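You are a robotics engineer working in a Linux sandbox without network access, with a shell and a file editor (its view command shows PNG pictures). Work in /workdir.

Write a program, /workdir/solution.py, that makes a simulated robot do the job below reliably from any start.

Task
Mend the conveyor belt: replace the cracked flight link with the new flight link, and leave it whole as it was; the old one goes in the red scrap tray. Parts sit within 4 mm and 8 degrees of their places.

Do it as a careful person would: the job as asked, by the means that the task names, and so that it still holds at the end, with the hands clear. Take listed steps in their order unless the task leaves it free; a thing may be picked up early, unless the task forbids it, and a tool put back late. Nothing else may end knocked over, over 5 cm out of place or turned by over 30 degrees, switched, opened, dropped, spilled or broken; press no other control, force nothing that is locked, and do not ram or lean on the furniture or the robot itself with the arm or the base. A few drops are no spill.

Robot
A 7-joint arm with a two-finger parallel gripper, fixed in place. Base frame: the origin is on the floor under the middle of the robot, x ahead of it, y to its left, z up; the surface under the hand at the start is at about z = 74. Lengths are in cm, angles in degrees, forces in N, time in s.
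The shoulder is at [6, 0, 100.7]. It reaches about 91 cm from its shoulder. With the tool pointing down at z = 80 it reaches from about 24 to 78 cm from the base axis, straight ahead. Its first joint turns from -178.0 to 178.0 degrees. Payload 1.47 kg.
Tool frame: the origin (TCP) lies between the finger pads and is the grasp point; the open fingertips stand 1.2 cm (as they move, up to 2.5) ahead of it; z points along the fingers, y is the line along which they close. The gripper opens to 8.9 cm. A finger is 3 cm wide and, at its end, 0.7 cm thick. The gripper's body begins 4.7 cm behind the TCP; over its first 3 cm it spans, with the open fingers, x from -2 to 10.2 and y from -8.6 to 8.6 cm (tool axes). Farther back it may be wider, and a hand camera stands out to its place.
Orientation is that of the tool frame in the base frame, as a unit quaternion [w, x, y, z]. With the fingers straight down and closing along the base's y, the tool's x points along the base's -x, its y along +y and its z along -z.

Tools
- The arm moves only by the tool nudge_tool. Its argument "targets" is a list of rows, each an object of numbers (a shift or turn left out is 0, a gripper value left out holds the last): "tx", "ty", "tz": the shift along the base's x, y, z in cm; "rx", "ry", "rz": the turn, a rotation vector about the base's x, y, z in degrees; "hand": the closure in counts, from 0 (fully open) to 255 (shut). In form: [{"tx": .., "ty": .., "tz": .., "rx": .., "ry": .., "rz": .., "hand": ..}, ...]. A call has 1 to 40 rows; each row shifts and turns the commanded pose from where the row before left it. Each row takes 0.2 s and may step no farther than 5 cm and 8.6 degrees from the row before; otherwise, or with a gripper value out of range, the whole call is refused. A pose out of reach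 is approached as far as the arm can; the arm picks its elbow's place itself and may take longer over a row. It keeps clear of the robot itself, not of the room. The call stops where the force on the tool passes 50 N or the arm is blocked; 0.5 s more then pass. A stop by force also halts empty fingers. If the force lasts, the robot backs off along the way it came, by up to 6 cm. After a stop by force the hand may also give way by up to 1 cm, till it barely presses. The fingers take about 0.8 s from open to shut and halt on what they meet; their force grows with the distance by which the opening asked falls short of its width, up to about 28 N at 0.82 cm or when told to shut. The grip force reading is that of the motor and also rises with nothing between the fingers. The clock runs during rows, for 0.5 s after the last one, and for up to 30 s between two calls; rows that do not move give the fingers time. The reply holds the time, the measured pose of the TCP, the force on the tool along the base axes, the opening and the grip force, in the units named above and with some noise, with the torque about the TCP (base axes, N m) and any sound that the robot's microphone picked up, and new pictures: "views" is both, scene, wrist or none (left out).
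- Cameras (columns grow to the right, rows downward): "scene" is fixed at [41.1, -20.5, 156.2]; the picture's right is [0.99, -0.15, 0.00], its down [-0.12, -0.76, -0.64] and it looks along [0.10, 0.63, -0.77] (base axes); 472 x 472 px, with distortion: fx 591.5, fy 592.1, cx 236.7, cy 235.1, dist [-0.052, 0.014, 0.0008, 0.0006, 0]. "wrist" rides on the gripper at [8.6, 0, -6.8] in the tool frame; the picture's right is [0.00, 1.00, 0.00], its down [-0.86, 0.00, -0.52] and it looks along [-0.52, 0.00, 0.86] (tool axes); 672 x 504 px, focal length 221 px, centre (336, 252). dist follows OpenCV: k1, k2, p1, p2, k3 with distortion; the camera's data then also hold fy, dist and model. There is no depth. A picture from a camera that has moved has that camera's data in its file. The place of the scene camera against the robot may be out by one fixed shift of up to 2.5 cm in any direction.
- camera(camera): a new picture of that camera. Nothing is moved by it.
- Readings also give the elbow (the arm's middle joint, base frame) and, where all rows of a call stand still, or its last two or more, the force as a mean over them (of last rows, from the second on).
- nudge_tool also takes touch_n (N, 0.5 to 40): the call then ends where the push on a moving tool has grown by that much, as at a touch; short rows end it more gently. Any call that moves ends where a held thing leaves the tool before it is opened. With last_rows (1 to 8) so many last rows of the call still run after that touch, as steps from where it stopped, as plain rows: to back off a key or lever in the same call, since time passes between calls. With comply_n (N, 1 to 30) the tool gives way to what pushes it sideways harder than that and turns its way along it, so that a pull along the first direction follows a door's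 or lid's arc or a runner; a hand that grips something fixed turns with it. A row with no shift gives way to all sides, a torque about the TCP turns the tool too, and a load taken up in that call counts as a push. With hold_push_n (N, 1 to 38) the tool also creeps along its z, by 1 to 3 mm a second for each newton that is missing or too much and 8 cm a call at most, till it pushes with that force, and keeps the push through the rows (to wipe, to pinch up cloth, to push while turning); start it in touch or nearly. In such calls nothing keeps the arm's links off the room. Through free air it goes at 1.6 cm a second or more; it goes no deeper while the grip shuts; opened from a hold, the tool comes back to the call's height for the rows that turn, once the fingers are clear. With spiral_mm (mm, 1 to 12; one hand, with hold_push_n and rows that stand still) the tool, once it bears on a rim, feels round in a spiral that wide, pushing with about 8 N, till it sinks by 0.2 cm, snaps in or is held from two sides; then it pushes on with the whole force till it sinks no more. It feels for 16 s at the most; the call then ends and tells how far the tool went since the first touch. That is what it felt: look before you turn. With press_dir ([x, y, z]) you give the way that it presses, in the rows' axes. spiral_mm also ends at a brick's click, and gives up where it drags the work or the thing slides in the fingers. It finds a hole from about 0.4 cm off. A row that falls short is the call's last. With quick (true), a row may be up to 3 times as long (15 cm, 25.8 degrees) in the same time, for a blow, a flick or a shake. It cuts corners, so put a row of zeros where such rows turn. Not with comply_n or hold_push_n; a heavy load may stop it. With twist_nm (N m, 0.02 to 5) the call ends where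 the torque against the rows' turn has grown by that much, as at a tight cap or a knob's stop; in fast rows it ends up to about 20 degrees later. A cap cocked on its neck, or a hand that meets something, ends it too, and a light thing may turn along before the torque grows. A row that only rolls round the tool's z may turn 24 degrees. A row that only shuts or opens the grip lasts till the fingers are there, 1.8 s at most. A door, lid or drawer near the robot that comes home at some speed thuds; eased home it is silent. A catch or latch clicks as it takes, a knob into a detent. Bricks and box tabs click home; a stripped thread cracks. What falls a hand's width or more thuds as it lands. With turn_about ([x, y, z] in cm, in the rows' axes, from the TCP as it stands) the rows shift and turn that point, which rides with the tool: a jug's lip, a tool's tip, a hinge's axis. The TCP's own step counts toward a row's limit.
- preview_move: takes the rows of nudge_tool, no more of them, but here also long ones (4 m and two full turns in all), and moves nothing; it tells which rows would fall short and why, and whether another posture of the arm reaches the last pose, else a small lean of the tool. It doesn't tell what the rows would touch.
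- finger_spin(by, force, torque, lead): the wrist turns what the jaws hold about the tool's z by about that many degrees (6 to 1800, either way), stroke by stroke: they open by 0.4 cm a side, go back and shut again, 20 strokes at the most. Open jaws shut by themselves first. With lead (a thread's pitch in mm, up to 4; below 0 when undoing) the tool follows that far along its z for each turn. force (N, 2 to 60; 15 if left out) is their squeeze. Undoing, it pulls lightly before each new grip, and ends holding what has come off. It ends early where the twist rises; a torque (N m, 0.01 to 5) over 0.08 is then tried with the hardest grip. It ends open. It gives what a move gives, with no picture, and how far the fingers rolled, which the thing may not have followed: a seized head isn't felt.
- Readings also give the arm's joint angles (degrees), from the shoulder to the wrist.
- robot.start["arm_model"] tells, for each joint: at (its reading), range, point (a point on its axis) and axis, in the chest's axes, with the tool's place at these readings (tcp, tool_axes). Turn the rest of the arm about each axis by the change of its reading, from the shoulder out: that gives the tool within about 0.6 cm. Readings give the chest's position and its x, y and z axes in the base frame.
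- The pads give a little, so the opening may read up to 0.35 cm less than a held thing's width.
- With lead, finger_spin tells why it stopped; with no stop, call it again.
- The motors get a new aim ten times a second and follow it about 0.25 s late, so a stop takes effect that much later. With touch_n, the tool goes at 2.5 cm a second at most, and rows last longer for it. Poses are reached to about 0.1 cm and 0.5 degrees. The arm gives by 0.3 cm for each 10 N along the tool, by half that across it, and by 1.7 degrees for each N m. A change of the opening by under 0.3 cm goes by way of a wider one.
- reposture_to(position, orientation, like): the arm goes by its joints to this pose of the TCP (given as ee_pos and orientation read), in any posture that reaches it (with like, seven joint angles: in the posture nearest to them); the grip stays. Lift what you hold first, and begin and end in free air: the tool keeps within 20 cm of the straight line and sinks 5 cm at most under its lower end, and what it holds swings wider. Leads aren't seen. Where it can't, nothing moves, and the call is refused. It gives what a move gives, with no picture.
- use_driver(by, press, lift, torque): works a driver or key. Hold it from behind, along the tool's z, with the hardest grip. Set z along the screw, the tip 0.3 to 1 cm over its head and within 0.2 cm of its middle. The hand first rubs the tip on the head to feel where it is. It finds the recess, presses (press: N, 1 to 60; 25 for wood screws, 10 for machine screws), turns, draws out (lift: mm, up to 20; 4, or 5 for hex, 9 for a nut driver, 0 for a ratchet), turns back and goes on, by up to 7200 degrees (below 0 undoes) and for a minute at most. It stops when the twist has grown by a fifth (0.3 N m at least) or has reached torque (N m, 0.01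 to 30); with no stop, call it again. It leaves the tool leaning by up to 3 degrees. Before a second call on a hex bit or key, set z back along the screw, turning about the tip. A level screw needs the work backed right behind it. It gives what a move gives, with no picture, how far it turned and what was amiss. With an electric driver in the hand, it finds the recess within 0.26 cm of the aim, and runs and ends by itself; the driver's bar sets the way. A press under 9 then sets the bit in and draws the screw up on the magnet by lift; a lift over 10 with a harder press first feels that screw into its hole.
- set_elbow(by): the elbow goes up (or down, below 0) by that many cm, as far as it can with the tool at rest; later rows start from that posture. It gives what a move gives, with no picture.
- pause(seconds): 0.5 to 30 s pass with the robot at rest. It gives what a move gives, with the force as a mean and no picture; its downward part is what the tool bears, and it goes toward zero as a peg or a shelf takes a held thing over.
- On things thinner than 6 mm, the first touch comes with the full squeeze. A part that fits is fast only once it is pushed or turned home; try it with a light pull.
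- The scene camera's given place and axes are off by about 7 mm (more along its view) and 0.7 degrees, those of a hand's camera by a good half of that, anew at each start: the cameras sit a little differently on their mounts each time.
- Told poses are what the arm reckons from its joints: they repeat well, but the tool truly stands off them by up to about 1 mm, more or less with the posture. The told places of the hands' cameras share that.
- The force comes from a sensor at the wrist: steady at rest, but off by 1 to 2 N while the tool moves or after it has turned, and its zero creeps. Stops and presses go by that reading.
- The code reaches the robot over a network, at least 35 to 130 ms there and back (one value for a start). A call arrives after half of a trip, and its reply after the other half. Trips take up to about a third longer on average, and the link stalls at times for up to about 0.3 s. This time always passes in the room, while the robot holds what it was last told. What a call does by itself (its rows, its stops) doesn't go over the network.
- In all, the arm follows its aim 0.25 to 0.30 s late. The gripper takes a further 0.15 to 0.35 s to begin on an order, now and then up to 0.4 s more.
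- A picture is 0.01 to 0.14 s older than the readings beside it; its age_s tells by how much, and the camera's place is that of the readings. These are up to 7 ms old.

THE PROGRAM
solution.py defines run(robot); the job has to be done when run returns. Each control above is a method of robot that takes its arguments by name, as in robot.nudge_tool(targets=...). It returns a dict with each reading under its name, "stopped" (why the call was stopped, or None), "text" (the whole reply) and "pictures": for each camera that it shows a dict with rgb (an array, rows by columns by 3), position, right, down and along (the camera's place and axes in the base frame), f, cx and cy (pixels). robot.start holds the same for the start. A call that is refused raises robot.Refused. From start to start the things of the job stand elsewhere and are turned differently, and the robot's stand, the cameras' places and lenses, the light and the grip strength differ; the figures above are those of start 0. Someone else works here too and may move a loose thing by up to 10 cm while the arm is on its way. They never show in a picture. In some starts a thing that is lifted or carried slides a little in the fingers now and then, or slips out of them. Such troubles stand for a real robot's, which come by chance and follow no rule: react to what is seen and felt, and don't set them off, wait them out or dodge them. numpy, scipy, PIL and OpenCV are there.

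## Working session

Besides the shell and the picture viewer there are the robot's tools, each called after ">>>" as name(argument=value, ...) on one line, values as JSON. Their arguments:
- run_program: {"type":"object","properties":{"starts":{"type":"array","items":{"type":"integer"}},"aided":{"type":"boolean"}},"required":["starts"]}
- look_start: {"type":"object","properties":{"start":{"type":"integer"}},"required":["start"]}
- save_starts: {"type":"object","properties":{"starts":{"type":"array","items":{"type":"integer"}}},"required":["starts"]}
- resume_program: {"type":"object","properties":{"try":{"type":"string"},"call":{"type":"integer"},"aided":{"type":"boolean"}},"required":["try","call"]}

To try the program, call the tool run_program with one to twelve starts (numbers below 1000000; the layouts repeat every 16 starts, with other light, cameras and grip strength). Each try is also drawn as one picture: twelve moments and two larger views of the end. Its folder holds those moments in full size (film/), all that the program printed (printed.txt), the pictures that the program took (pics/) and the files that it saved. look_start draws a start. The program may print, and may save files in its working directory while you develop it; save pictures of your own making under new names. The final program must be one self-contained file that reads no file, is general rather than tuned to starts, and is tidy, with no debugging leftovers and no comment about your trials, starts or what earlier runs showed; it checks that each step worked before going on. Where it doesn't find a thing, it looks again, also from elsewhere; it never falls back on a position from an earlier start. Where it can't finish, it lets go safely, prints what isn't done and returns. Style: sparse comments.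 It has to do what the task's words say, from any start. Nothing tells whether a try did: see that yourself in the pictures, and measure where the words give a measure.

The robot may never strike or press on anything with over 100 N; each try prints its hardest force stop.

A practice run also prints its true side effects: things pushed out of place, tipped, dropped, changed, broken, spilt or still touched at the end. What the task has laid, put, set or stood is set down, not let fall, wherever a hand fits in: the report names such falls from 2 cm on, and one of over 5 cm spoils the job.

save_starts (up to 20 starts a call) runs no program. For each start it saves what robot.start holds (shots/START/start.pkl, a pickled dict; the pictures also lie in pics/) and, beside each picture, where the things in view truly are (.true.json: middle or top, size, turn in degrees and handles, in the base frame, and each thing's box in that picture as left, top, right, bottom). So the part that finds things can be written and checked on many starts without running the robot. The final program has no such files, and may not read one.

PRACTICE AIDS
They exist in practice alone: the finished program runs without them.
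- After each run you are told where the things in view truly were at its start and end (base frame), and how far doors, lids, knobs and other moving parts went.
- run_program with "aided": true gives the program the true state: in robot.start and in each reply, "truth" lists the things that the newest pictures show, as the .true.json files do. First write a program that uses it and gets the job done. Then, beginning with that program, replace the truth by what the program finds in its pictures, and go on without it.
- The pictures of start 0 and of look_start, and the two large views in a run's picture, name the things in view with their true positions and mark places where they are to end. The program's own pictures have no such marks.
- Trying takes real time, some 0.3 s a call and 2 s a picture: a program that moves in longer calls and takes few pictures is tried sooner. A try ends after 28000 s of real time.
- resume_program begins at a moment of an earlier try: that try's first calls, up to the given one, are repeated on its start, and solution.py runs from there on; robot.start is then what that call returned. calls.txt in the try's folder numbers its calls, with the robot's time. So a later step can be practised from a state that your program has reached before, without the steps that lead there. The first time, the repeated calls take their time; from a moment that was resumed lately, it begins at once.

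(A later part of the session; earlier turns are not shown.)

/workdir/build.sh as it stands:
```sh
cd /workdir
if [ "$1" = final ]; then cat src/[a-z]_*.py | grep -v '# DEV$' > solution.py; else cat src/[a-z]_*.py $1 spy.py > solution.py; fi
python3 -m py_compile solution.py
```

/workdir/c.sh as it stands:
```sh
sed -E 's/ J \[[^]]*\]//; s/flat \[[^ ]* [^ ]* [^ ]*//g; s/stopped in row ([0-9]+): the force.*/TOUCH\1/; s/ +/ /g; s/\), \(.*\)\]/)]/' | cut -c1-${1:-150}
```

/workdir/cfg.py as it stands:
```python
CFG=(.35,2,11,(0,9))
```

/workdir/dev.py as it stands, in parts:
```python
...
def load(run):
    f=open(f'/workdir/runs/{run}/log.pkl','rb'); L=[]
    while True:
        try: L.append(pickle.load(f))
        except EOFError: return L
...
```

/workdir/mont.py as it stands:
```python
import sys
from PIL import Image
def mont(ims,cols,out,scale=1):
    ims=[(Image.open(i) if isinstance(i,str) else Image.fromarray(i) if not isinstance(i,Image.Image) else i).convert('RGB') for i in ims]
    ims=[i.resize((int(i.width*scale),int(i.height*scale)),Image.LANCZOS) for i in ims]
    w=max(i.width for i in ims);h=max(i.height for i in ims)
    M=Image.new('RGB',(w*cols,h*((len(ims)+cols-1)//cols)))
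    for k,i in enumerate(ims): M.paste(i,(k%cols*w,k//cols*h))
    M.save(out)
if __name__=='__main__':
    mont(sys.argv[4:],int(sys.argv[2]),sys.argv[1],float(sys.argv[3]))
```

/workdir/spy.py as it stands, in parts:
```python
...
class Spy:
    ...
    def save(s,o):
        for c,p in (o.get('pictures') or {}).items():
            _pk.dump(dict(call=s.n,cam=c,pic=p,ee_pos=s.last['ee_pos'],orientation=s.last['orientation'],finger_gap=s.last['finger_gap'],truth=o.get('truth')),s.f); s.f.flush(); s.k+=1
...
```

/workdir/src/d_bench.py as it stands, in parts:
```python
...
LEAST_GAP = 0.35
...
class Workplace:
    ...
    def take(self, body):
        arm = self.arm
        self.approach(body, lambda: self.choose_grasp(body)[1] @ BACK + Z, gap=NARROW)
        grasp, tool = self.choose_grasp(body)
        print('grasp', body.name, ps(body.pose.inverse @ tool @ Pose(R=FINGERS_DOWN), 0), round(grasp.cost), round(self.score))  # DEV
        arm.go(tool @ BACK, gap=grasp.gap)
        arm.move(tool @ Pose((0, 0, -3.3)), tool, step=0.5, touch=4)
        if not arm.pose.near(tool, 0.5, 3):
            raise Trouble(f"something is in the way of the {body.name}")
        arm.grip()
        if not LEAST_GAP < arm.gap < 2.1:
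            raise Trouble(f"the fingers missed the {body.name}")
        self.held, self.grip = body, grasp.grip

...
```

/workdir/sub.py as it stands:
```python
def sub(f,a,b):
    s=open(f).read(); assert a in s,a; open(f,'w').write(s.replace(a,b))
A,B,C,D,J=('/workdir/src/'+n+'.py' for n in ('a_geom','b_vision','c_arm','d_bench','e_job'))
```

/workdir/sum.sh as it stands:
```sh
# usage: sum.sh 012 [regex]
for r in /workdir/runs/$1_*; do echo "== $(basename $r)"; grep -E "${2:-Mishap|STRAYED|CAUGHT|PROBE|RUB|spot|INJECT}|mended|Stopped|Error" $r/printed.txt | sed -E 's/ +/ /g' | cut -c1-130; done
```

```bash
cd /workdir; grep -B2 -A8 '86 86' runs/024_start6/printed.txt | ./c.sh 125 | grep -v 'pic [0-9]* wrist *$'
```

```text
adopt new link [(0.82, 0.0)] [-26.96 57.26 77.35] [ -48.55 -118.35 -24.89]
grasp new link [ 3.17 -0. 0.29] [150.96 0. 98.04] 86 86
 #124 t276.5 [-29.0, 59.32, 83.73] F [-0.4, -0.8, -0.8] g 3.73 
 #125 t279.2 [-28.57, 58.7, 79.78] F [0.0, 0.0, 0.1] g 3.73 
 #126 t281.2 [-28.61, 58.77, 80.07] F [0.1, -0.2, 4.4] g 2.24 
Mishap: the fingers missed the new link.
 #127 t283.5 [-28.62, 58.78, 80.02] F [-0.1, 0.2, -0.2] g 3.43 
 #128 t284.9 [-29.14, 59.36, 83.65] F [-0.1, -0.1, 0.0] g 3.43 
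 #129 t290.8 [-37.94, 43.85, 94.02] F [0.6, 0.8, 0.8] g 8.88 
 #130 pic 41 wrist new f[-29.49, 59.47, 75.9]y137t125
--
adopt new link [(0.83, 0.0)] [-27.86 58.01 77.4 ] [ -46.82 -118.33 -24.26]
grasp new link [ 3.17 -0. 0.29] [150.96 0. 98.04] 86 86
 #137 t314.5 [-29.96, 60.0, 83.82] F [0.0, -0.1, 0.0] g 3.63 
 #138 t317.1 [-29.42, 59.41, 79.86] F [-0.0, 0.1, 0.2] g 3.63 
 #139 t319.1 [-29.46, 59.48, 80.16] F [-0.1, -0.3, 4.5] g 2.21 
Mishap: the fingers missed the new link.
 #140 t321.6 [-29.47, 59.5, 80.16] F [-0.2, 0.1, -0.1] g 3.37 
 #141 t323.1 [-29.99, 59.91, 83.74] F [0.2, 0.1, -0.3] g 3.37 
 #142 t329.3 [-38.9, 44.06, 93.97] F [0.6, 0.8, 0.7] g 8.88 
 #143 pic 45 wrist new f[-29.91, 59.89, 75.9]y137t125
--
adopt new link [(0.86, 0.0)] [-28.21 58.4 77.32] [ -47.05 -118.06 -24.45]
grasp new link [ 3.17 -0. 0.29] [150.96 0. 98.04] 86 86
 #158 t376.2 [-30.31, 60.31, 83.73] F [0.2, -0.2, -0.2] g 3.7 
 #159 t378.9 [-29.67, 59.85, 79.72] F [-0.1, 0.1, -0.1] g 3.7 
 #160 t381.1 [-29.73, 59.98, 80.28] F [0.4, 0.1, 7.3] g 1.82 
 #161 t383.1 [-29.67, 59.88, 82.49] F [-0.3, 0.1, -0.8] g 1.82 
 #162 t384.3 [-29.79, 59.93, 83.08] F [0.1, 0.1, -1.1] g 1.82 
 #163 pic 52 wrist new f[-30.69, 60.67, 79.8]y136t101
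adopt new link [(0.84, 0.0)] [-28.72 58.86 80.26] [-38.4 -96.22 -31.39]
held [3.06 0.04 0.91] [-127.79 -0.26 -126.54]
```

```bash
cd /workdir && python3 - <<'EOF'
from sub import *
sub(D,'if not LEAST_GAP < arm.gap < 2.1:','if not LEAST_GAP < arm.gap < grasp.gap - 0.5:')
EOF
echo 'CFG=(.35,3,11,(0,9))' > cfg.py; ./build.sh cfg.py
```

```text
(no output)
```

>>> run_program(starts=[4,14,1,5,9,11], aided=true)

```text
start 4: the program ran to its end; ended at 332 s after 171 calls; force stops 0; side effects: none; picture: runs/025_start4/film.png
truly, at the start (base frame, cm): flat belt link middle [43.1, 57.3, 77.9], turned -45.0 degrees; flat belt link middle [46.6, 53.8, 77.9], turned -45.0 degrees; flat belt link middle [53.7, 46.7, 77.9], turned -45.0 degrees; flat belt link middle [57.3, 43.2, 77.9], turned -45.0 degrees; new flight link middle [39.2, 75.4, 76.7], turned 81.0 degrees; white hinge rod middle [44.1, 54.8, 77.8], turned -45.0 degrees; white hinge rod middle [47.7, 51.2, 77.8], turned -45.0 degrees; white hinge rod middle [51.2, 47.7, 77.8], turned -45.0 degrees; white hinge rod middle [54.7, 44.2, 77.8], turned -45.0 degrees; cracked flight link middle [50.2, 50.2, 79.7], turned -45.0 degrees; scrap tray top [67.2, 26.2, 74.4], turned -45.0 degrees; red scrap tray middle [67.2, 26.2, 76.0], turned -45.0 degrees
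truly, at the end (base frame, cm): flat belt link middle [43.1, 57.3, 77.9], turned -45.0 degrees; flat belt link middle [46.7, 53.8, 77.9], turned -46.0 degrees; flat belt link middle [53.7, 46.7, 77.9], turned -45.0 degrees; flat belt link middle [57.3, 43.2, 77.9], turned -45.0 degrees; new flight link middle [50.2, 50.3, 79.7], turned -46.0 degrees; white hinge rod middle [44.1, 54.8, 77.8], turned -46.0 degrees; white hinge rod middle [47.7, 51.3, 77.8], turned -46.0 degrees; white hinge rod middle [51.2, 47.7, 77.8], turned -45.0 degrees; white hinge rod middle [54.7, 44.1, 77.8], turned -45.0 degrees; cracked flight link middle [66.3, 26.3, 77.1], turned -45.0 degrees; scrap tray top [67.2, 26.2, 74.4], turned -45.0 degrees; rod rest middle [26.9, 51.0, 75.1], turned -45.0 degrees; belt leaflet middle [76.6, 58.5, 87.3], turned -49.0 degrees; red scrap tray middle [67.2, 26.2, 76.0], turned -45.0 degrees

start 14: the program ran to its end; ended at 393 s after 189 calls; force stops 0; side effects: none; picture: runs/025_start14/film.png
truly, at the start (base frame, cm): flat belt link middle [39.6, 39.6, 77.9], turned -45.0 degrees; flat belt link middle [43.1, 36.1, 77.9], turned -45.0 degrees; flat belt link middle [50.2, 29.0, 77.9], turned -45.0 degrees; flat belt link middle [53.7, 25.5, 77.9], turned -45.0 degrees; new flight link middle [19.3, 60.6, 76.7], turned -93.0 degrees; white hinge rod middle [40.6, 37.1, 77.8], turned -45.0 degrees; white hinge rod middle [44.1, 33.5, 77.8], turned -45.0 degrees; white hinge rod middle [47.7, 30.0, 77.8], turned -45.0 degrees; white hinge rod middle [51.2, 26.5, 77.8], turned -45.0 degrees; cracked flight link middle [46.7, 32.5, 79.7], turned -45.0 degrees; scrap tray top [63.6, 8.5, 74.4], turned -45.0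 degrees; red scrap tray middle [63.6, 8.5, 76.0], turned -45.0 degrees
truly, at the end (base frame, cm): flat belt link middle [39.6, 39.6, 77.9], turned -45.0 degrees; flat belt link middle [43.1, 36.2, 77.9], turned -44.0 degrees; flat belt link middle [50.2, 29.0, 77.9], turned -45.0 degrees; flat belt link middle [53.8, 25.4, 77.9], turned -45.0 degrees; new flight link middle [46.6, 32.6, 79.7], turned -45.0 degrees; white hinge rod middle [40.6, 37.1, 77.8], turned -45.0 degrees; white hinge rod middle [44.1, 33.6, 77.8], turned -45.0 degrees; white hinge rod middle [47.7, 30.1, 77.8], turned -45.0 degrees; white hinge rod middle [51.2, 26.4, 77.8], turned -45.0 degrees; cracked flight link middle [63.0, 8.5, 77.1], turned -46.0 degrees; scrap tray top [63.9, 8.3, 74.4], turned -46.0 degrees; rod rest middle [23.3, 33.3, 75.1], turned -45.0 degrees; belt leaflet middle [66.1, 49.7, 87.3], turned -65.0 degrees; red scrap tray middle [63.9, 8.3, 76.0], turned -46.0 degrees

start 1: the program ran to its end; ended at 367 s after 181 calls; force stops 0; side effects: none; picture: runs/025_start1/film.png
truly, at the start (base frame, cm): flat belt link middle [43.1, 36.1, 77.9], turned -45.0 degrees; flat belt link middle [46.7, 32.5, 77.9], turned -45.0 degrees; flat belt link middle [53.7, 25.5, 77.9], turned -45.0 degrees; flat belt link middle [57.3, 21.9, 77.9], turned -45.0 degrees; new flight link middle [35.2, 60.7, 76.7], turned 122.0 degrees; white hinge rod middle [44.1, 33.5, 77.8], turned -45.0 degrees; white hinge rod middle [47.7, 30.0, 77.8], turned -45.0 degrees; white hinge rod middle [51.2, 26.5, 77.8], turned -45.0 degrees; white hinge rod middle [54.7, 22.9, 77.8], turned -45.0 degrees; cracked flight link middle [50.2, 29.0, 79.7], turned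 -45.0 degrees; scrap tray top [67.2, 5.0, 74.4], turned -45.0 degrees; red scrap tray middle [67.2, 5.0, 76.0], turned -45.0 degrees; rod rest middle [26.9, 29.7, 75.1], turned -45.0 degrees
truly, at the end (base frame, cm): flat belt link middle [43.1, 36.1, 77.9], turned -45.0 degrees; flat belt link middle [46.7, 32.5, 77.9], turned -45.0 degrees; flat belt link middle [53.8, 25.5, 77.9], turned -44.0 degrees; flat belt link middle [57.3, 21.9, 77.9], turned -45.0 degrees; new flight link middle [50.2, 29.0, 79.7], turned -45.0 degrees; white hinge rod middle [44.2, 33.5, 77.8], turned -44.0 degrees; white hinge rod middle [47.8, 30.0, 77.8], turned -45.0 degrees; white hinge rod middle [51.2, 26.5, 77.8], turned -45.0 degrees; white hinge rod middle [54.8, 22.9, 77.8], turned -45.0 degrees; cracked flight link middle [66.3, 5.1, 77.1], turned -45.0 degrees; scrap tray top [67.2, 5.0, 74.4], turned -45.0 degrees; rod rest middle [26.9, 29.8, 75.1], turned -45.0 degrees; belt leaflet middle [70.6, 43.8, 87.3], turned -55.0 degrees; red scrap tray middle [67.2, 5.0, 76.0], turned -45.0 degrees

start 5: the program ran to its end; ended at 346 s after 173 calls; force stops 0; side effects: none; picture: runs/025_start5/film.png
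truly, at the start (base frame, cm): flat belt link middle [39.6, 53.8, 77.9], turned -45.0 degrees; flat belt link middle [43.1, 50.2, 77.9], turned -45.0 degrees; flat belt link middle [50.2, 43.2, 77.9], turned -45.0 degrees; flat belt link middle [53.7, 39.6, 77.9], turned -45.0 degrees; new flight link middle [27.3, 65.2, 76.7], turned 0.0 degrees; white hinge rod middle [40.6, 51.2, 77.8], turned -45.0 degrees; white hinge rod middle [44.1, 47.7, 77.8], turned -45.0 degrees; white hinge rod middle [47.7, 44.2, 77.8], turned -45.0 degrees; white hinge rod middle [51.2, 40.6, 77.8], turned -45.0 degrees; cracked flight link middle [46.7, 46.7, 79.7], turned -45.0 degrees; scrap tray top [63.6, 22.7, 74.4], turned -45.0 degrees; red scrap tray middle [63.6, 22.7, 76.0], turned -45.0 degrees
truly, at the end (base frame, cm): flat belt link middle [39.6, 53.8, 77.9], turned -45.0 degrees; flat belt link middle [43.1, 50.3, 77.9], turned -45.0 degrees; flat belt link middle [50.2, 43.2, 77.9], turned -45.0 degrees; flat belt link middle [53.8, 39.6, 77.9], turned -45.0 degrees; new flight link middle [46.7, 46.7, 79.7], turned -45.0 degrees; white hinge rod middle [40.6, 51.2, 77.8], turned -45.0 degrees; white hinge rod middle [44.2, 47.8, 77.8], turned -45.0 degrees; white hinge rod middle [47.7, 44.2, 77.8], turned 135.0 degrees; white hinge rod middle [51.2, 40.6, 77.8], turned -45.0 degrees; cracked flight link middle [62.7, 22.8, 77.1], turned -45.0 degrees; scrap tray top [63.6, 22.7, 74.4], turned -45.0 degrees; rod rest middle [23.3, 47.4, 75.1], turned -45.0 degrees; belt leaflet middle [72.5, 59.2, 87.3], turned -61.0 degrees; red scrap tray middle [63.6, 22.7, 76.0], turned -45.0 degrees

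start 9: the program ran to its end; ended at 350 s after 173 calls; force stops 0; side effects: none; picture: runs/025_start9/film.png
truly, at the start (base frame, cm): flat belt link middle [43.1, 43.2, 77.9], turned -45.0 degrees; flat belt link middle [46.7, 39.6, 77.9], turned -45.0 degrees; flat belt link middle [53.7, 32.5, 77.9], turned -45.0 degrees; flat belt link middle [57.3, 29.0, 77.9], turned -45.0 degrees; new flight link middle [33.9, 58.5, 76.7], turned -139.0 degrees; white hinge rod middle [44.1, 40.6, 77.8], turned -45.0 degrees; white hinge rod middle [47.7, 37.1, 77.8], turned -45.0 degrees; white hinge rod middle [51.2, 33.6, 77.8], turned -45.0 degrees; white hinge rod middle [54.7, 30.0, 77.8], turned -45.0 degrees; cracked flight link middle [50.2, 36.1, 79.7], turned -45.0 degrees; scrap tray top [67.2, 12.0, 74.4], turned -45.0 degrees; red scrap tray middle [67.2, 12.0, 76.0], turned -45.0 degrees
truly, at the end (base frame, cm): flat belt link middle [43.1, 43.2, 77.9], turned -45.0 degrees; flat belt link middle [46.7, 39.6, 77.9], turned -45.0 degrees; flat belt link middle [53.8, 32.5, 77.9], turned -45.0 degrees; flat belt link middle [57.3, 29.0, 77.9], turned -45.0 degrees; new flight link middle [50.2, 36.1, 79.7], turned -46.0 degrees; white hinge rod middle [44.1, 40.6, 77.8], turned -45.0 degrees; white hinge rod middle [47.7, 37.1, 77.8], turned -46.0 degrees; white hinge rod middle [51.3, 33.6, 77.8], turned -45.0 degrees; white hinge rod middle [54.7, 30.0, 77.8], turned -45.0 degrees; cracked flight link middle [66.2, 12.1, 77.1], turned -45.0 degrees; scrap tray top [67.2, 12.0, 74.4], turned -45.0 degrees; rod rest middle [26.9, 36.8, 75.1], turned -45.0 degrees; red scrap tray middle [67.2, 12.0, 76.0], turned -45.0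 degrees; belt leaflet middle [74.8, 55.7, 87.3], turned -51.0 degrees

start 11: the program ran to its end; ended at 314 s after 164 calls; force stops 0; side effects: none; picture: runs/025_start11/film.png
truly, at the start (base frame, cm): flat belt link middle [43.1, 43.2, 77.9], turned -45.0 degrees; flat belt link middle [46.7, 39.6, 77.9], turned -45.0 degrees; flat belt link middle [53.7, 32.5, 77.9], turned -45.0 degrees; flat belt link middle [57.3, 29.0, 77.9], turned -45.0 degrees; new flight link middle [30.1, 57.2, 76.7], turned -72.0 degrees; white hinge rod middle [44.1, 40.6, 77.8], turned -45.0 degrees; white hinge rod middle [47.7, 37.1, 77.8], turned -45.0 degrees; white hinge rod middle [51.2, 33.6, 77.8], turned -45.0 degrees; white hinge rod middle [54.7, 30.0, 77.8], turned -45.0 degrees; cracked flight link middle [50.2, 36.1, 79.7], turned -45.0 degrees; scrap tray top [67.2, 12.0, 74.4], turned -45.0 degrees; red scrap tray middle [67.2, 12.0, 76.0], turned -45.0 degrees
truly, at the end (base frame, cm): flat belt link middle [43.1, 43.2, 77.9], turned -45.0 degrees; flat belt link middle [46.7, 39.7, 77.9], turned -45.0 degrees; flat belt link middle [53.8, 32.6, 77.9], turned -46.0 degrees; flat belt link middle [57.3, 29.0, 77.9], turned -45.0 degrees; new flight link middle [50.2, 36.1, 79.7], turned -45.0 degrees; white hinge rod middle [44.1, 40.7, 77.8], turned -45.0 degrees; white hinge rod middle [47.7, 37.2, 77.8], turned -45.0 degrees; white hinge rod middle [51.2, 33.6, 77.8], turned -45.0 degrees; white hinge rod middle [54.8, 30.0, 77.8], turned -45.0 degrees; cracked flight link middle [66.3, 12.1, 77.1], turned -45.0 degrees; scrap tray top [67.2, 12.0, 74.4], turned -45.0 degrees; rod rest middle [26.9, 36.8, 75.1], turned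 -45.0 degrees; red scrap tray middle [67.2, 12.0, 76.0], turned -45.0 degrees; belt leaflet middle [74.8, 53.8, 87.3], turned -50.0 degrees
```

```bash
cd /workdir && ./build.sh final; ./sum.sh 025 'Mishap|CAUGHT|PROBE' | cut -c1-80
```

```text
== 025_start1
Mishap: the held thing left the tool.
Mishap: the held thing left the tool.
Mishap: the held thing left the tool.
The belt is mended.
== 025_start11
Mishap: the held thing left the tool.
CAUGHT -6.211884842932251
CAUGHT -4.8161676180643935
Mishap: the head of the hinge rod isn't to be seen.
CAUGHT -6.203922377620801
The belt is mended.
== 025_start14
Mishap: the held thing left the tool.
Mishap: the held thing left the tool.
Mishap: stopped in row 7: the held thing left the tool; the commanded pose is no
Mishap: the held thing left the tool.
The belt is mended.
== 025_start4
Mishap: the hinge rod didn't come out.
Mishap: the hinge rod didn't come out.
Mishap: the hinge rod didn't come out.
The belt is mended.
== 025_start5
Mishap: the held thing left the tool.
Mishap: the held thing left the tool.
Mishap: the held thing left the tool.
The belt is mended.
== 025_start9
Mishap: the hinge rod didn't come out.
Mishap: the held thing left the tool.
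Mishap: the held thing left the tool.
The belt is mended.
```

```bash
cd /workdir; grep -A16 STRAYED runs/025_start11/printed.txt | grep -E 'STRAY|CAUGHT|INJ|links|TOUCH' | ./c.sh 140; python3 - <<'EOF'
from dev import *
from PIL import Image
ims=[np.asarray(load(r)[-1]['pic']['rgb'],np.uint8)[90:350,130:540] for r in ('025_start5','023_start14')]
Image.fromarray(np.hstack(ims)).save('/tmp/v.png')
EOF
```

```text
STRAYED 0.01
INJECT 7 33 1.28
CAUGHT -6.211884842932251
CAUGHT -4.8161676180643935
STRAYED 0.19
CAUGHT -6.203922377620801
links 0.86 [-10.06 0.02 -0.16] [-5.17 -0. -0.2 ] [ 5.05 0.08 -0.43] [10.11 0.08 0.37] [-0.01 0.05 -0.33]
STRAYED -0.04
links 0.84 [-10.1 0. -0.14] [-5.05 0.05 -0.15] [ 5.05 0.06 -0.53] [10.13 0.06 0.28] [-0.01 0.05 -0.55]
```

View /tmp/v.png

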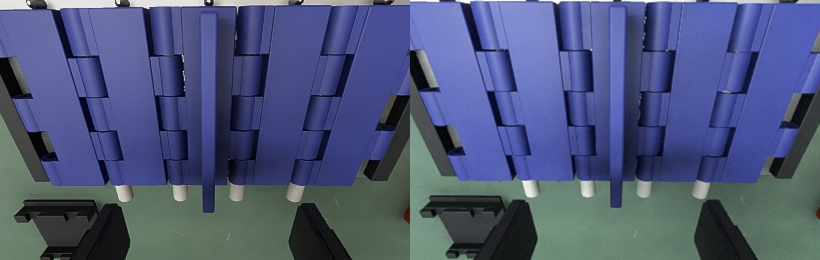

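```bash
cd /workdir && ./build.sh final && awk 'length>100{print FNR": "length}' solution.py; grep -nE 'DBG|DEV|truth|open\(|print\(' solution.py; grep -nE '^\s+# ' solution.py; md5sum solution.py
```

```text
1323:                print(f"Mishap: {trouble}.")
1344:        print("The belt is mended.")
1346:        print(f"Stopped: {trouble}. Not done: {'; '.join(name for name, *_ in steps)}.")
613:    # Outlines tell little about the roll round the long axis or about which end is which.
784:    # How the thing tips as the fingers shut.
827:        # Points of the bench behind the belt where the foot of the leaflet may be.
1210:            # Knuckle rests on knuckle: rub round under a light push till they mesh.
1256:        # Dabbing the tip on the rim of the bed lifts a drooping rod back to level.
1281:        # On its way in, the rod draws links that have strayed back to their places.
0e24036038802d52585557a342db01b6  solution.py
```

>>> run_program(starts=[1000,1001,1002,1003,1004,1005,1006,1007,1008,1009,1010,1011])

```text
start 1000: the program ran to its end; ended at 210 s after 111 calls; force stops 0; side effects: none; picture: runs/026_start1000/film.png
truly, at the start (base frame, cm): flat belt link middle [46.7, 39.6, 77.9], turned -45.0 degrees; flat belt link middle [50.2, 36.1, 77.9], turned -45.0 degrees; flat belt link middle [57.3, 29.0, 77.9], turned -45.0 degrees; flat belt link middle [60.8, 25.5, 77.9], turned -45.0 degrees; new flight link middle [37.1, 57.0, 76.7], turned -105.0 degrees; white hinge rod middle [47.7, 37.1, 77.8], turned -45.0 degrees; white hinge rod middle [51.2, 33.6, 77.8], turned -45.0 degrees; white hinge rod middle [54.7, 30.0, 77.8], turned -45.0 degrees; white hinge rod middle [58.3, 26.5, 77.8], turned -45.0 degrees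; cracked flight link middle [53.7, 32.5, 79.7], turned -45.0 degrees; scrap tray top [70.7, 8.5, 74.4], turned -45.0 degrees; rod rest middle [30.4, 33.2, 75.1], turned -45.0 degrees
truly, at the end (base frame, cm): flat belt link middle [46.7, 39.6, 77.9], turned -45.0 degrees; flat belt link middle [50.2, 36.1, 77.9], turned -45.0 degrees; flat belt link middle [57.3, 29.1, 77.9], turned -44.0 degrees; flat belt link middle [60.8, 25.5, 77.9], turned -45.0 degrees; new flight link middle [53.8, 32.6, 79.7], turned -45.0 degrees; white hinge rod middle [47.7, 37.1, 77.8], turned -45.0 degrees; white hinge rod middle [51.2, 33.6, 77.8], turned -45.0 degrees; white hinge rod middle [54.7, 30.1, 77.8], turned -45.0 degrees; white hinge rod middle [58.3, 26.5, 77.8], turned -45.0 degrees; cracked flight link middle [69.8, 8.6, 77.1], turned -45.0 degrees; scrap tray top [70.7, 8.5, 74.4], turned -45.0 degrees; rod rest middle [30.4, 33.3, 75.1], turned -45.0 degrees; red scrap tray middle [70.7, 8.5, 76.0], turned -45.0 degrees; belt leaflet middle [75.0, 53.2, 87.3], turned -61.0 degrees
The belt is mended.

start 1001: the program ran to its end; ended at 258 s after 122 calls; force stops 0; side effects: none; picture: runs/026_start1001/film.png
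truly, at the start (base frame, cm): flat belt link middle [43.1, 43.2, 77.9], turned -45.0 degrees; flat belt link middle [46.7, 39.6, 77.9], turned -45.0 degrees; flat belt link middle [53.7, 32.5, 77.9], turned -45.0 degrees; flat belt link middle [57.3, 29.0, 77.9], turned -45.0 degrees; new flight link middle [33.9, 58.5, 76.7], turned -139.0 degrees; white hinge rod middle [44.1, 40.6, 77.8], turned -45.0 degrees; white hinge rod middle [47.7, 37.1, 77.8], turned -45.0 degrees; white hinge rod middle [51.2, 33.6, 77.8], turned -45.0 degrees; white hinge rod middle [54.7, 30.0, 77.8], turned -45.0 degrees; cracked flight link middle [50.2, 36.1, 79.7], turned -45.0 degrees; scrap tray top [67.2, 12.0, 74.4], turned -45.0 degrees; red scrap tray middle [67.2, 12.0, 76.0], turned -45.0 degrees
truly, at the end (base frame, cm): flat belt link middle [43.1, 43.1, 77.9], turned -45.0 degrees; flat belt link middle [46.7, 39.7, 77.9], turned -45.0 degrees; flat belt link middle [53.8, 32.6, 77.9], turned -45.0 degrees; flat belt link middle [57.3, 29.0, 77.9], turned -45.0 degrees; new flight link middle [50.2, 36.1, 79.7], turned -45.0 degrees; white hinge rod middle [44.2, 40.6, 77.8], turned -45.0 degrees; white hinge rod middle [47.7, 37.1, 77.8], turned -45.0 degrees; white hinge rod middle [51.2, 33.6, 77.8], turned -45.0 degrees; white hinge rod middle [54.7, 30.0, 77.8], turned -45.0 degrees; cracked flight link middle [66.2, 12.2, 77.1], turned -45.0 degrees; scrap tray top [67.2, 12.0, 74.4], turned -45.0 degrees; rod rest middle [26.9, 36.8, 75.1], turned -45.0 degrees; red scrap tray middle [67.2, 12.0, 76.0], turned -45.0 degrees; belt leaflet middle [74.8, 55.7, 87.3], turned -51.0 degrees
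The belt is mended.

start 1002: the program ran to its end; ended at 239 s after 119 calls; force stops 0; side effects: none; picture: runs/026_start1002/film.png
truly, at the start (base frame, cm): flat belt link middle [46.7, 53.7, 77.9], turned -45.0 degrees; flat belt link middle [50.2, 50.2, 77.9], turned -45.0 degrees; flat belt link middle [57.3, 43.1, 77.9], turned -45.0 degrees; flat belt link middle [60.8, 39.6, 77.9], turned -45.0 degrees; new flight link middle [34.7, 67.0, 76.7], turned 52.0 degrees; white hinge rod middle [47.7, 51.2, 77.8], turned -45.0 degrees; white hinge rod middle [51.2, 47.7, 77.8], turned -45.0 degrees; white hinge rod middle [54.7, 44.1, 77.8], turned -45.0 degrees; white hinge rod middle [58.3, 40.6, 77.8], turned -45.0 degrees; cracked flight link middle [53.7, 46.7, 79.7], turned -45.0 degrees; scrap tray top [70.7, 22.6, 74.4], turned -45.0 degrees; rod rest middle [30.4, 47.4, 75.1], turned -45.0 degrees; red scrap tray middle [70.7, 22.6, 76.0], turned -45.0 degrees
truly, at the end (base frame, cm): flat belt link middle [46.7, 53.7, 77.9], turned -45.0 degrees; flat belt link middle [50.2, 50.3, 77.9], turned -45.0 degrees; flat belt link middle [57.3, 43.2, 77.9], turned -45.0 degrees; flat belt link middle [60.8, 39.6, 77.9], turned -45.0 degrees; new flight link middle [53.7, 46.8, 79.7], turned -45.0 degrees; white hinge rod middle [47.7, 51.2, 77.8], turned -45.0 degrees; white hinge rod middle [51.2, 47.8, 77.8], turned -45.0 degrees; white hinge rod middle [54.7, 44.2, 77.8], turned -45.0 degrees; white hinge rod middle [58.3, 40.6, 77.8], turned -45.0 degrees; cracked flight link middle [69.8, 22.6, 77.1], turned -45.0 degrees; scrap tray top [70.7, 22.6, 74.4], turned -45.0 degrees; rod rest middle [30.4, 47.4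, 75.1], turned -45.0 degrees; belt leaflet middle [73.2, 62.1, 87.3], turned -31.0 degrees; red scrap tray middle [70.7, 22.6, 76.0], turned -45.0 degrees
The belt is mended.

start 1003: the program ran to its end; ended at 204 s after 108 calls; force stops 0; side effects: none; picture: runs/026_start1003/film.png
truly, at the start (base frame, cm): flat belt link middle [43.1, 43.2, 77.9], turned -45.0 degrees; flat belt link middle [46.7, 39.6, 77.9], turned -45.0 degrees; flat belt link middle [53.7, 32.5, 77.9], turned -45.0 degrees; flat belt link middle [57.3, 29.0, 77.9], turned -45.0 degrees; new flight link middle [30.1, 57.2, 76.7], turned -72.0 degrees; white hinge rod middle [44.1, 40.6, 77.8], turned -45.0 degrees; white hinge rod middle [47.7, 37.1, 77.8], turned -45.0 degrees; white hinge rod middle [51.2, 33.6, 77.8], turned -45.0 degrees; white hinge rod middle [54.7, 30.0, 77.8], turned -45.0 degrees; cracked flight link middle [50.2, 36.1, 79.7], turned -45.0 degrees; scrap tray top [67.2, 12.0, 74.4], turned -45.0 degrees; rod rest middle [26.9, 36.8, 75.1], turned -45.0 degrees
truly, at the end (base frame, cm): flat belt link middle [43.1, 43.2, 77.9], turned -45.0 degrees; flat belt link middle [46.7, 39.7, 77.9], turned -45.0 degrees; flat belt link middle [53.7, 32.6, 77.9], turned -45.0 degrees; flat belt link middle [57.3, 29.0, 77.9], turned -45.0 degrees; new flight link middle [50.2, 36.2, 79.7], turned -45.0 degrees; white hinge rod middle [44.1, 40.6, 77.8], turned -45.0 degrees; white hinge rod middle [47.7, 37.2, 77.8], turned -45.0 degrees; white hinge rod middle [51.2, 33.7, 77.8], turned -45.0 degrees; white hinge rod middle [54.7, 30.0, 77.8], turned -45.0 degrees; cracked flight link middle [66.3, 12.2, 77.1], turned -45.0 degrees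; scrap tray top [67.2, 12.0, 74.4], turned -45.0 degrees; rod rest middle [26.9, 36.8, 75.1], turned -45.0 degrees; red scrap tray middle [67.2, 12.0, 76.0], turned -45.0 degrees; belt leaflet middle [74.8, 53.8, 87.3], turned -50.0 degrees
The belt is mended.

start 1004: the program ran to its end; ended at 214 s after 108 calls; force stops 0; side effects: none; picture: runs/026_start1004/film.png
truly, at the start (base frame, cm): flat belt link middle [39.6, 53.8, 77.9], turned -45.0 degrees; flat belt link middle [43.1, 50.2, 77.9], turned -45.0 degrees; flat belt link middle [50.2, 43.2, 77.9], turned -45.0 degrees; flat belt link middle [53.7, 39.6, 77.9], turned -45.0 degrees; new flight link middle [18.5, 62.6, 76.7], turned 132.0 degrees; white hinge rod middle [40.6, 51.2, 77.8], turned -45.0 degrees; white hinge rod middle [44.1, 47.7, 77.8], turned -45.0 degrees; white hinge rod middle [47.7, 44.2, 77.8], turned -45.0 degrees; white hinge rod middle [51.2, 40.6, 77.8], turned -45.0 degrees; cracked flight link middle [46.7, 46.7, 79.7], turned -45.0 degrees; scrap tray top [63.6, 22.7, 74.4], turned -45.0 degrees; rod rest middle [23.3, 47.4, 75.1], turned -45.0 degrees
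truly, at the end (base frame, cm): flat belt link middle [39.6, 53.8, 77.9], turned -45.0 degrees; flat belt link middle [43.1, 50.3, 77.9], turned -44.0 degrees; flat belt link middle [50.2, 43.2, 77.9], turned -45.0 degrees; flat belt link middle [53.7, 39.6, 77.9], turned -45.0 degrees; new flight link middle [46.6, 46.8, 79.7], turned -45.0 degrees; white hinge rod middle [40.6, 51.2, 77.8], turned -44.0 degrees; white hinge rod middle [44.1, 47.8, 77.8], turned -45.0 degrees; white hinge rod middle [47.7, 44.2, 77.8], turned -45.0 degrees; white hinge rod middle [51.2, 40.6, 77.8], turned -45.0 degrees; cracked flight link middle [62.7, 22.8, 77.1], turned -45.0 degrees; scrap tray top [63.6, 22.7, 74.4], turned -45.0 degrees; rod rest middle [23.3, 47.4, 75.1], turned -45.0 degrees; belt leaflet middle [72.6, 57.4, 87.3], turned -46.0 degrees; red scrap tray middle [63.6, 22.7, 76.0], turned -45.0 degrees
The belt is mended.

start 1005: the program ran to its end; ended at 260 s after 128 calls; force stops 0; side effects: none; picture: runs/026_start1005/film.png
truly, at the start (base frame, cm): flat belt link middle [39.6, 39.6, 77.9], turned -45.0 degrees; flat belt link middle [43.1, 36.1, 77.9], turned -45.0 degrees; flat belt link middle [50.2, 29.0, 77.9], turned -45.0 degrees; flat belt link middle [53.7, 25.5, 77.9], turned -45.0 degrees; new flight link middle [24.4, 55.5, 76.7], turned 34.0 degrees; white hinge rod middle [40.6, 37.1, 77.8], turned -45.0 degrees; white hinge rod middle [44.1, 33.5, 77.8], turned -45.0 degrees; white hinge rod middle [47.7, 30.0, 77.8], turned -45.0 degrees; white hinge rod middle [51.2, 26.5, 77.8], turned -45.0 degrees; cracked flight link middle [46.7, 32.5, 79.7], turned -45.0 degrees; scrap tray top [63.6, 8.5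, 74.4], turned -45.0 degrees; red scrap tray middle [63.6, 8.5, 76.0], turned -45.0 degrees
truly, at the end (base frame, cm): flat belt link middle [39.6, 39.6, 77.9], turned -45.0 degrees; flat belt link middle [43.1, 36.1, 77.9], turned -46.0 degrees; flat belt link middle [50.2, 29.1, 77.9], turned -45.0 degrees; flat belt link middle [53.7, 25.5, 77.9], turned -45.0 degrees; new flight link middle [46.7, 32.6, 79.7], turned -45.0 degrees; white hinge rod middle [40.6, 37.1, 77.8], turned -46.0 degrees; white hinge rod middle [44.2, 33.6, 77.8], turned -45.0 degrees; white hinge rod middle [47.7, 30.1, 77.8], turned -45.0 degrees; white hinge rod middle [51.2, 26.5, 77.8], turned -45.0 degrees; cracked flight link middle [62.7, 8.7, 77.1], turned -45.0 degrees; scrap tray top [63.6, 8.5, 74.4], turned -45.0 degrees; rod rest middle [23.3, 33.2, 75.1], turned -45.0 degrees; red scrap tray middle [63.6, 8.5, 76.0], turned -45.0 degrees; belt leaflet middle [70.7, 51.4, 87.3], turned -57.0 degrees
Mishap: stopped in row 8: the held thing left the tool; the commanded pose is now the measured one.
The belt is mended.

start 1006: the program ran to its end; ended at 217 s after 108 calls; force stops 0; side effects: none; picture: runs/026_start1006/film.png
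truly, at the start (base frame, cm): flat belt link middle [39.6, 39.6, 77.9], turned -45.0 degrees; flat belt link middle [43.1, 36.1, 77.9], turned -45.0 degrees; flat belt link middle [50.2, 29.0, 77.9], turned -45.0 degrees; flat belt link middle [53.7, 25.5, 77.9], turned -45.0 degrees; new flight link middle [19.3, 60.6, 76.7], turned -93.0 degrees; white hinge rod middle [40.6, 37.1, 77.8], turned -45.0 degrees; white hinge rod middle [44.1, 33.5, 77.8], turned -45.0 degrees; white hinge rod middle [47.7, 30.0, 77.8], turned -45.0 degrees; white hinge rod middle [51.2, 26.5, 77.8], turned -45.0 degrees; cracked flight link middle [46.7, 32.5, 79.7], turned -45.0 degrees; scrap tray top [63.6, 8.5, 74.4], turned -45.0 degrees; red scrap tray middle [63.6, 8.5, 76.0], turned -45.0 degrees
truly, at the end (base frame, cm): flat belt link middle [39.6, 39.6, 77.9], turned -45.0 degrees; flat belt link middle [43.1, 36.1, 77.9], turned -45.0 degrees; flat belt link middle [50.3, 29.0, 77.9], turned -45.0 degrees; flat belt link middle [53.7, 25.5, 77.9], turned -45.0 degrees; new flight link middle [46.7, 32.6, 79.7], turned -45.0 degrees; white hinge rod middle [40.6, 37.1, 77.8], turned -45.0 degrees; white hinge rod middle [44.1, 33.6, 77.8], turned -45.0 degrees; white hinge rod middle [47.7, 30.1, 77.8], turned -45.0 degrees; white hinge rod middle [51.2, 26.5, 77.8], turned -45.0 degrees; cracked flight link middle [62.7, 8.5, 77.1], turned -45.0 degrees; scrap tray top [63.6, 8.5, 74.4], turned -45.0 degrees; rod rest middle [23.3, 33.2, 75.1], turned -45.0 degrees; belt leaflet middle [66.1, 49.7, 87.3], turned -65.0 degrees; red scrap tray middle [63.6, 8.5, 76.0], turned -45.0 degrees
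The belt is mended.

start 1007: the program ran to its end; ended at 203 s after 108 calls; force stops 0; side effects: none; picture: runs/026_start1007/film.png
truly, at the start (base frame, cm): flat belt link middle [43.1, 36.1, 77.9], turned -45.0 degrees; flat belt link middle [46.7, 32.5, 77.9], turned -45.0 degrees; flat belt link middle [53.7, 25.5, 77.9], turned -45.0 degrees; flat belt link middle [57.3, 21.9, 77.9], turned -45.0 degrees; new flight link middle [39.3, 57.2, 76.7], turned -53.0 degrees; white hinge rod middle [44.1, 33.5, 77.8], turned -45.0 degrees; white hinge rod middle [47.7, 30.0, 77.8], turned -45.0 degrees; white hinge rod middle [51.2, 26.5, 77.8], turned -45.0 degrees; white hinge rod middle [54.7, 22.9, 77.8], turned -45.0 degrees; cracked flight link middle [50.2, 29.0, 79.7], turned -45.0 degrees; scrap tray top [67.2, 4.9, 74.4], turned -45.0 degrees; rod rest middle [26.9, 29.7, 75.1], turned -45.0 degrees; belt leaflet middle [75.2, 49.2, 87.3], turned -33.0 degrees
truly, at the end (base frame, cm): flat belt link middle [43.1, 36.1, 77.9], turned -45.0 degrees; flat belt link middle [46.7, 32.6, 77.9], turned -46.0 degrees; flat belt link middle [53.8, 25.5, 77.9], turned -45.0 degrees; flat belt link middle [57.3, 21.9, 77.9], turned -45.0 degrees; new flight link middle [50.3, 29.0, 79.7], turned -45.0 degrees; white hinge rod middle [44.2, 33.6, 77.8], turned -45.0 degrees; white hinge rod middle [47.7, 30.1, 77.8], turned -45.0 degrees; white hinge rod middle [51.3, 26.5, 77.8], turned -45.0 degrees; white hinge rod middle [54.7, 22.9, 77.8], turned -45.0 degrees; cracked flight link middle [66.3, 5.1, 77.1], turned -45.0 degrees; scrap tray top [67.2, 4.9, 74.4], turned -45.0 degrees; rod rest middle [26.9, 29.7, 75.1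], turned -45.0 degrees; red scrap tray middle [67.2, 4.9, 76.0], turned -45.0 degrees; belt leaflet middle [75.2, 49.2, 87.3], turned -33.0 degrees
The belt is mended.

start 1008: the program ran to its end; ended at 255 s after 126 calls; force stops 0; side effects: none; picture: runs/026_start1008/film.png
truly, at the start (base frame, cm): flat belt link middle [43.1, 50.2, 77.9], turned -45.0 degrees; flat belt link middle [46.7, 46.7, 77.9], turned -45.0 degrees; flat belt link middle [53.7, 39.6, 77.9], turned -45.0 degrees; flat belt link middle [57.3, 36.1, 77.9], turned -45.0 degrees; new flight link middle [27.2, 66.7, 76.7], turned -89.0 degrees; white hinge rod middle [44.1, 47.7, 77.8], turned -45.0 degrees; white hinge rod middle [47.7, 44.2, 77.8], turned -45.0 degrees; white hinge rod middle [51.2, 40.6, 77.8], turned -45.0 degrees; white hinge rod middle [54.7, 37.1, 77.8], turned -45.0 degrees; cracked flight link middle [50.2, 43.2, 79.7], turned -45.0 degrees; scrap tray top [67.2, 19.1, 74.4], turned -45.0 degrees; red scrap tray middle [67.2, 19.1, 76.0], turned -45.0 degrees
truly, at the end (base frame, cm): flat belt link middle [43.1, 50.2, 77.9], turned -45.0 degrees; flat belt link middle [46.7, 46.7, 77.9], turned -45.0 degrees; flat belt link middle [53.8, 39.7, 77.9], turned -45.0 degrees; flat belt link middle [57.3, 36.1, 77.9], turned -45.0 degrees; new flight link middle [50.3, 43.1, 79.7], turned -45.0 degrees; white hinge rod middle [44.2, 47.7, 77.8], turned -45.0 degrees; white hinge rod middle [47.7, 44.2, 77.8], turned -45.0 degrees; white hinge rod middle [51.3, 40.6, 77.8], turned -45.0 degrees; white hinge rod middle [54.7, 37.1, 77.8], turned -45.0 degrees; cracked flight link middle [66.3, 19.2, 77.1], turned -45.0 degrees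; scrap tray top [67.2, 19.1, 74.4], turned -45.0 degrees; belt leaflet middle [65.9, 55.5, 87.3], turned -47.0 degrees; rod rest middle [26.9, 43.9, 75.1], turned -45.0 degrees; red scrap tray middle [67.2, 19.1, 76.0], turned -45.0 degrees
Mishap: stopped in row 11: the held thing left the tool; the commanded pose is now the measured one.
The belt is mended.

start 1009: the program ran to its end; ended at 258 s after 128 calls; force stops 0; side effects: none; picture: runs/026_start1009/film.png
truly, at the start (base frame, cm): flat belt link middle [43.1, 36.1, 77.9], turned -45.0 degrees; flat belt link middle [46.7, 32.5, 77.9], turned -45.0 degrees; flat belt link middle [53.7, 25.5, 77.9], turned -45.0 degrees; flat belt link middle [57.3, 21.9, 77.9], turned -45.0 degrees; new flight link middle [35.2, 60.7, 76.7], turned 122.0 degrees; white hinge rod middle [44.1, 33.5, 77.8], turned -45.0 degrees; white hinge rod middle [47.7, 30.0, 77.8], turned -45.0 degrees; white hinge rod middle [51.2, 26.5, 77.8], turned -45.0 degrees; white hinge rod middle [54.7, 22.9, 77.8], turned -45.0 degrees; cracked flight link middle [50.2, 29.0, 79.7], turned -45.0 degrees; scrap tray top [67.2, 5.0, 74.4], turned -45.0 degrees; rod rest middle [26.9, 29.7, 75.1], turned -45.0 degrees
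truly, at the end (base frame, cm): flat belt link middle [43.1, 36.1, 77.9], turned -45.0 degrees; flat belt link middle [46.7, 32.6, 77.9], turned -45.0 degrees; flat belt link middle [53.7, 25.6, 77.9], turned -45.0 degrees; flat belt link middle [57.2, 22.0, 77.9], turned -45.0 degrees; new flight link middle [50.2, 29.1, 79.7], turned -45.0 degrees; white hinge rod middle [44.1, 33.6, 77.8], turned -45.0 degrees; white hinge rod middle [47.7, 30.1, 77.8], turned -45.0 degrees; white hinge rod middle [51.2, 26.5, 77.8], turned -45.0 degrees; white hinge rod middle [54.7, 23.0, 77.8], turned -45.0 degrees; cracked flight link middle [66.2, 5.1, 77.1], turned -45.0 degrees; scrap tray top [67.2, 5.0, 74.4], turned -45.0 degrees; rod rest middle [26.9, 29.7, 75.1], turned -45.0 degrees; belt leaflet middle [70.6, 43.8, 87.3], turned -55.0 degrees; red scrap tray middle [67.2, 5.0, 76.0], turned -45.0 degrees
Mishap: stopped in row 11: the held thing left the tool; the commanded pose is now the measured one.
The belt is mended.

start 1010: the program ran to its end; ended at 227 s after 119 calls; force stops 0; side effects: none; picture: runs/026_start1010/film.png
truly, at the start (base frame, cm): flat belt link middle [43.1, 50.2, 77.9], turned -45.0 degrees; flat belt link middle [46.7, 46.7, 77.9], turned -45.0 degrees; flat belt link middle [53.7, 39.6, 77.9], turned -45.0 degrees; flat belt link middle [57.3, 36.1, 77.9], turned -45.0 degrees; new flight link middle [35.9, 64.5, 76.7], turned 11.0 degrees; white hinge rod middle [44.1, 47.7, 77.8], turned -45.0 degrees; white hinge rod middle [47.7, 44.2, 77.8], turned -45.0 degrees; white hinge rod middle [51.2, 40.6, 77.8], turned -45.0 degrees; white hinge rod middle [54.7, 37.1, 77.8], turned -45.0 degrees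; cracked flight link middle [50.2, 43.2, 79.7], turned -45.0 degrees; scrap tray top [67.2, 19.1, 74.4], turned -45.0 degrees; rod rest middle [26.9, 43.9, 75.1], turned -45.0 degrees
truly, at the end (base frame, cm): flat belt link middle [43.1, 50.2, 77.9], turned -45.0 degrees; flat belt link middle [46.6, 46.8, 77.9], turned -45.0 degrees; flat belt link middle [53.7, 39.7, 77.9], turned -45.0 degrees; flat belt link middle [57.3, 36.1, 77.9], turned -45.0 degrees; new flight link middle [50.2, 43.2, 79.7], turned -45.0 degrees; white hinge rod middle [44.1, 47.7, 77.8], turned -45.0 degrees; white hinge rod middle [47.7, 44.3, 77.8], turned -45.0 degrees; white hinge rod middle [51.2, 40.7, 77.8], turned -45.0 degrees; white hinge rod middle [54.7, 37.1, 77.8], turned -45.0 degrees; cracked flight link middle [66.3, 19.2, 77.1], turned -45.0 degrees; scrap tray top [67.2, 19.1, 74.4], turned -45.0 degrees; rod rest middle [26.9, 43.9, 75.1], turned -45.0 degrees; red scrap tray middle [67.2, 19.1, 76.0], turned -45.0 degrees; belt leaflet middle [73.6, 63.4, 87.3], turned -32.0 degrees
The belt is mended.

start 1011: the program ran to its end; ended at 250 s after 124 calls; force stops 0; side effects: none; picture: runs/026_start1011/film.png
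truly, at the start (base frame, cm): flat belt link middle [50.2, 50.2, 77.9], turned -45.0 degrees; flat belt link middle [53.7, 46.7, 77.9], turned -45.0 degrees; flat belt link middle [60.8, 39.6, 77.9], turned -45.0 degrees; flat belt link middle [64.3, 36.1, 77.9], turned -45.0 degrees; new flight link middle [40.5, 67.8, 76.7], turned -171.0 degrees; white hinge rod middle [51.2, 47.7, 77.8], turned -45.0 degrees; white hinge rod middle [54.7, 44.1, 77.8], turned -45.0 degrees; white hinge rod middle [58.3, 40.6, 77.8], turned -45.0 degrees; white hinge rod middle [61.8, 37.1, 77.8], turned -45.0 degrees; cracked flight link middle [57.3, 43.1, 79.7], turned -45.0 degrees; scrap tray top [74.2, 19.1, 74.4], turned -45.0 degrees
truly, at the end (base frame, cm): flat belt link middle [50.2, 50.2, 77.9], turned -45.0 degrees; flat belt link middle [53.8, 46.7, 77.9], turned -45.0 degrees; flat belt link middle [60.9, 39.6, 77.9], turned -45.0 degrees; flat belt link middle [64.4, 36.0, 77.9], turned -45.0 degrees; new flight link middle [57.3, 43.2, 79.7], turned -46.0 degrees; white hinge rod middle [51.2, 47.7, 77.8], turned -45.0 degrees; white hinge rod middle [54.8, 44.2, 77.8], turned -45.0 degrees; white hinge rod middle [58.3, 40.7, 77.8], turned -45.0 degrees; white hinge rod middle [61.8, 37.0, 77.8], turned -45.0 degrees; cracked flight link middle [73.3, 19.1, 77.1], turned -45.0 degrees; scrap tray top [74.2, 19.1, 74.4], turned -45.0 degrees; rod rest middle [34.0, 43.9, 75.1], turned -45.0 degrees; red scrap tray middle [74.2, 19.1, 76.0], turned -45.0 degrees; belt leaflet middle [84.8, 60.3, 87.3], turned -57.0 degrees
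The belt is mended.
```

```bash
cd /workdir && cp solution.py solution_026.py; head -3 runs/026_start1005/calls.txt | cut -c1-150; ls runs/026_start1005/pics | grep png | tr '\n' ' ' | sed 's/_wrist.png//g'; echo; ls runs/026_start1008/pics | grep png | tr '\n' ' '| sed 's/_wrist.png//g'; echo; ls runs/026_start1009/pics | grep png | tr '\n' ' '| sed 's/_wrist.png//g'
```

```text
1 1.2 s nudge_tool
2 1.4 s camera
3 6.3 s nudge_tool
000_scene.png 000 002_scene.png 004 006 008 011 013 015 024 032 033 038 041 049 050 055 058 064 068 069 074 077 079 085 092 094 096 099 101 107 109 117 119 125 128 136 137 139 145 147 156 157 
000_scene.png 000 002_scene.png 004 006 008 011 013 015 021 029 030 035 038 046 047 052 055 061 065 066 071 074 076 083 089 091 094 097 099 105 108 115 117 123 126 134 135 137 143 146 154 155 
000_scene.png 000 002_scene.png 004 005 008 011 013 015 021 029 030 035 038 046 047 052 055 061 065 066 071 074 077 083 090 092 094 097 099 105 108 115 117 123 125 136 137 140 145 148 156 157 
```

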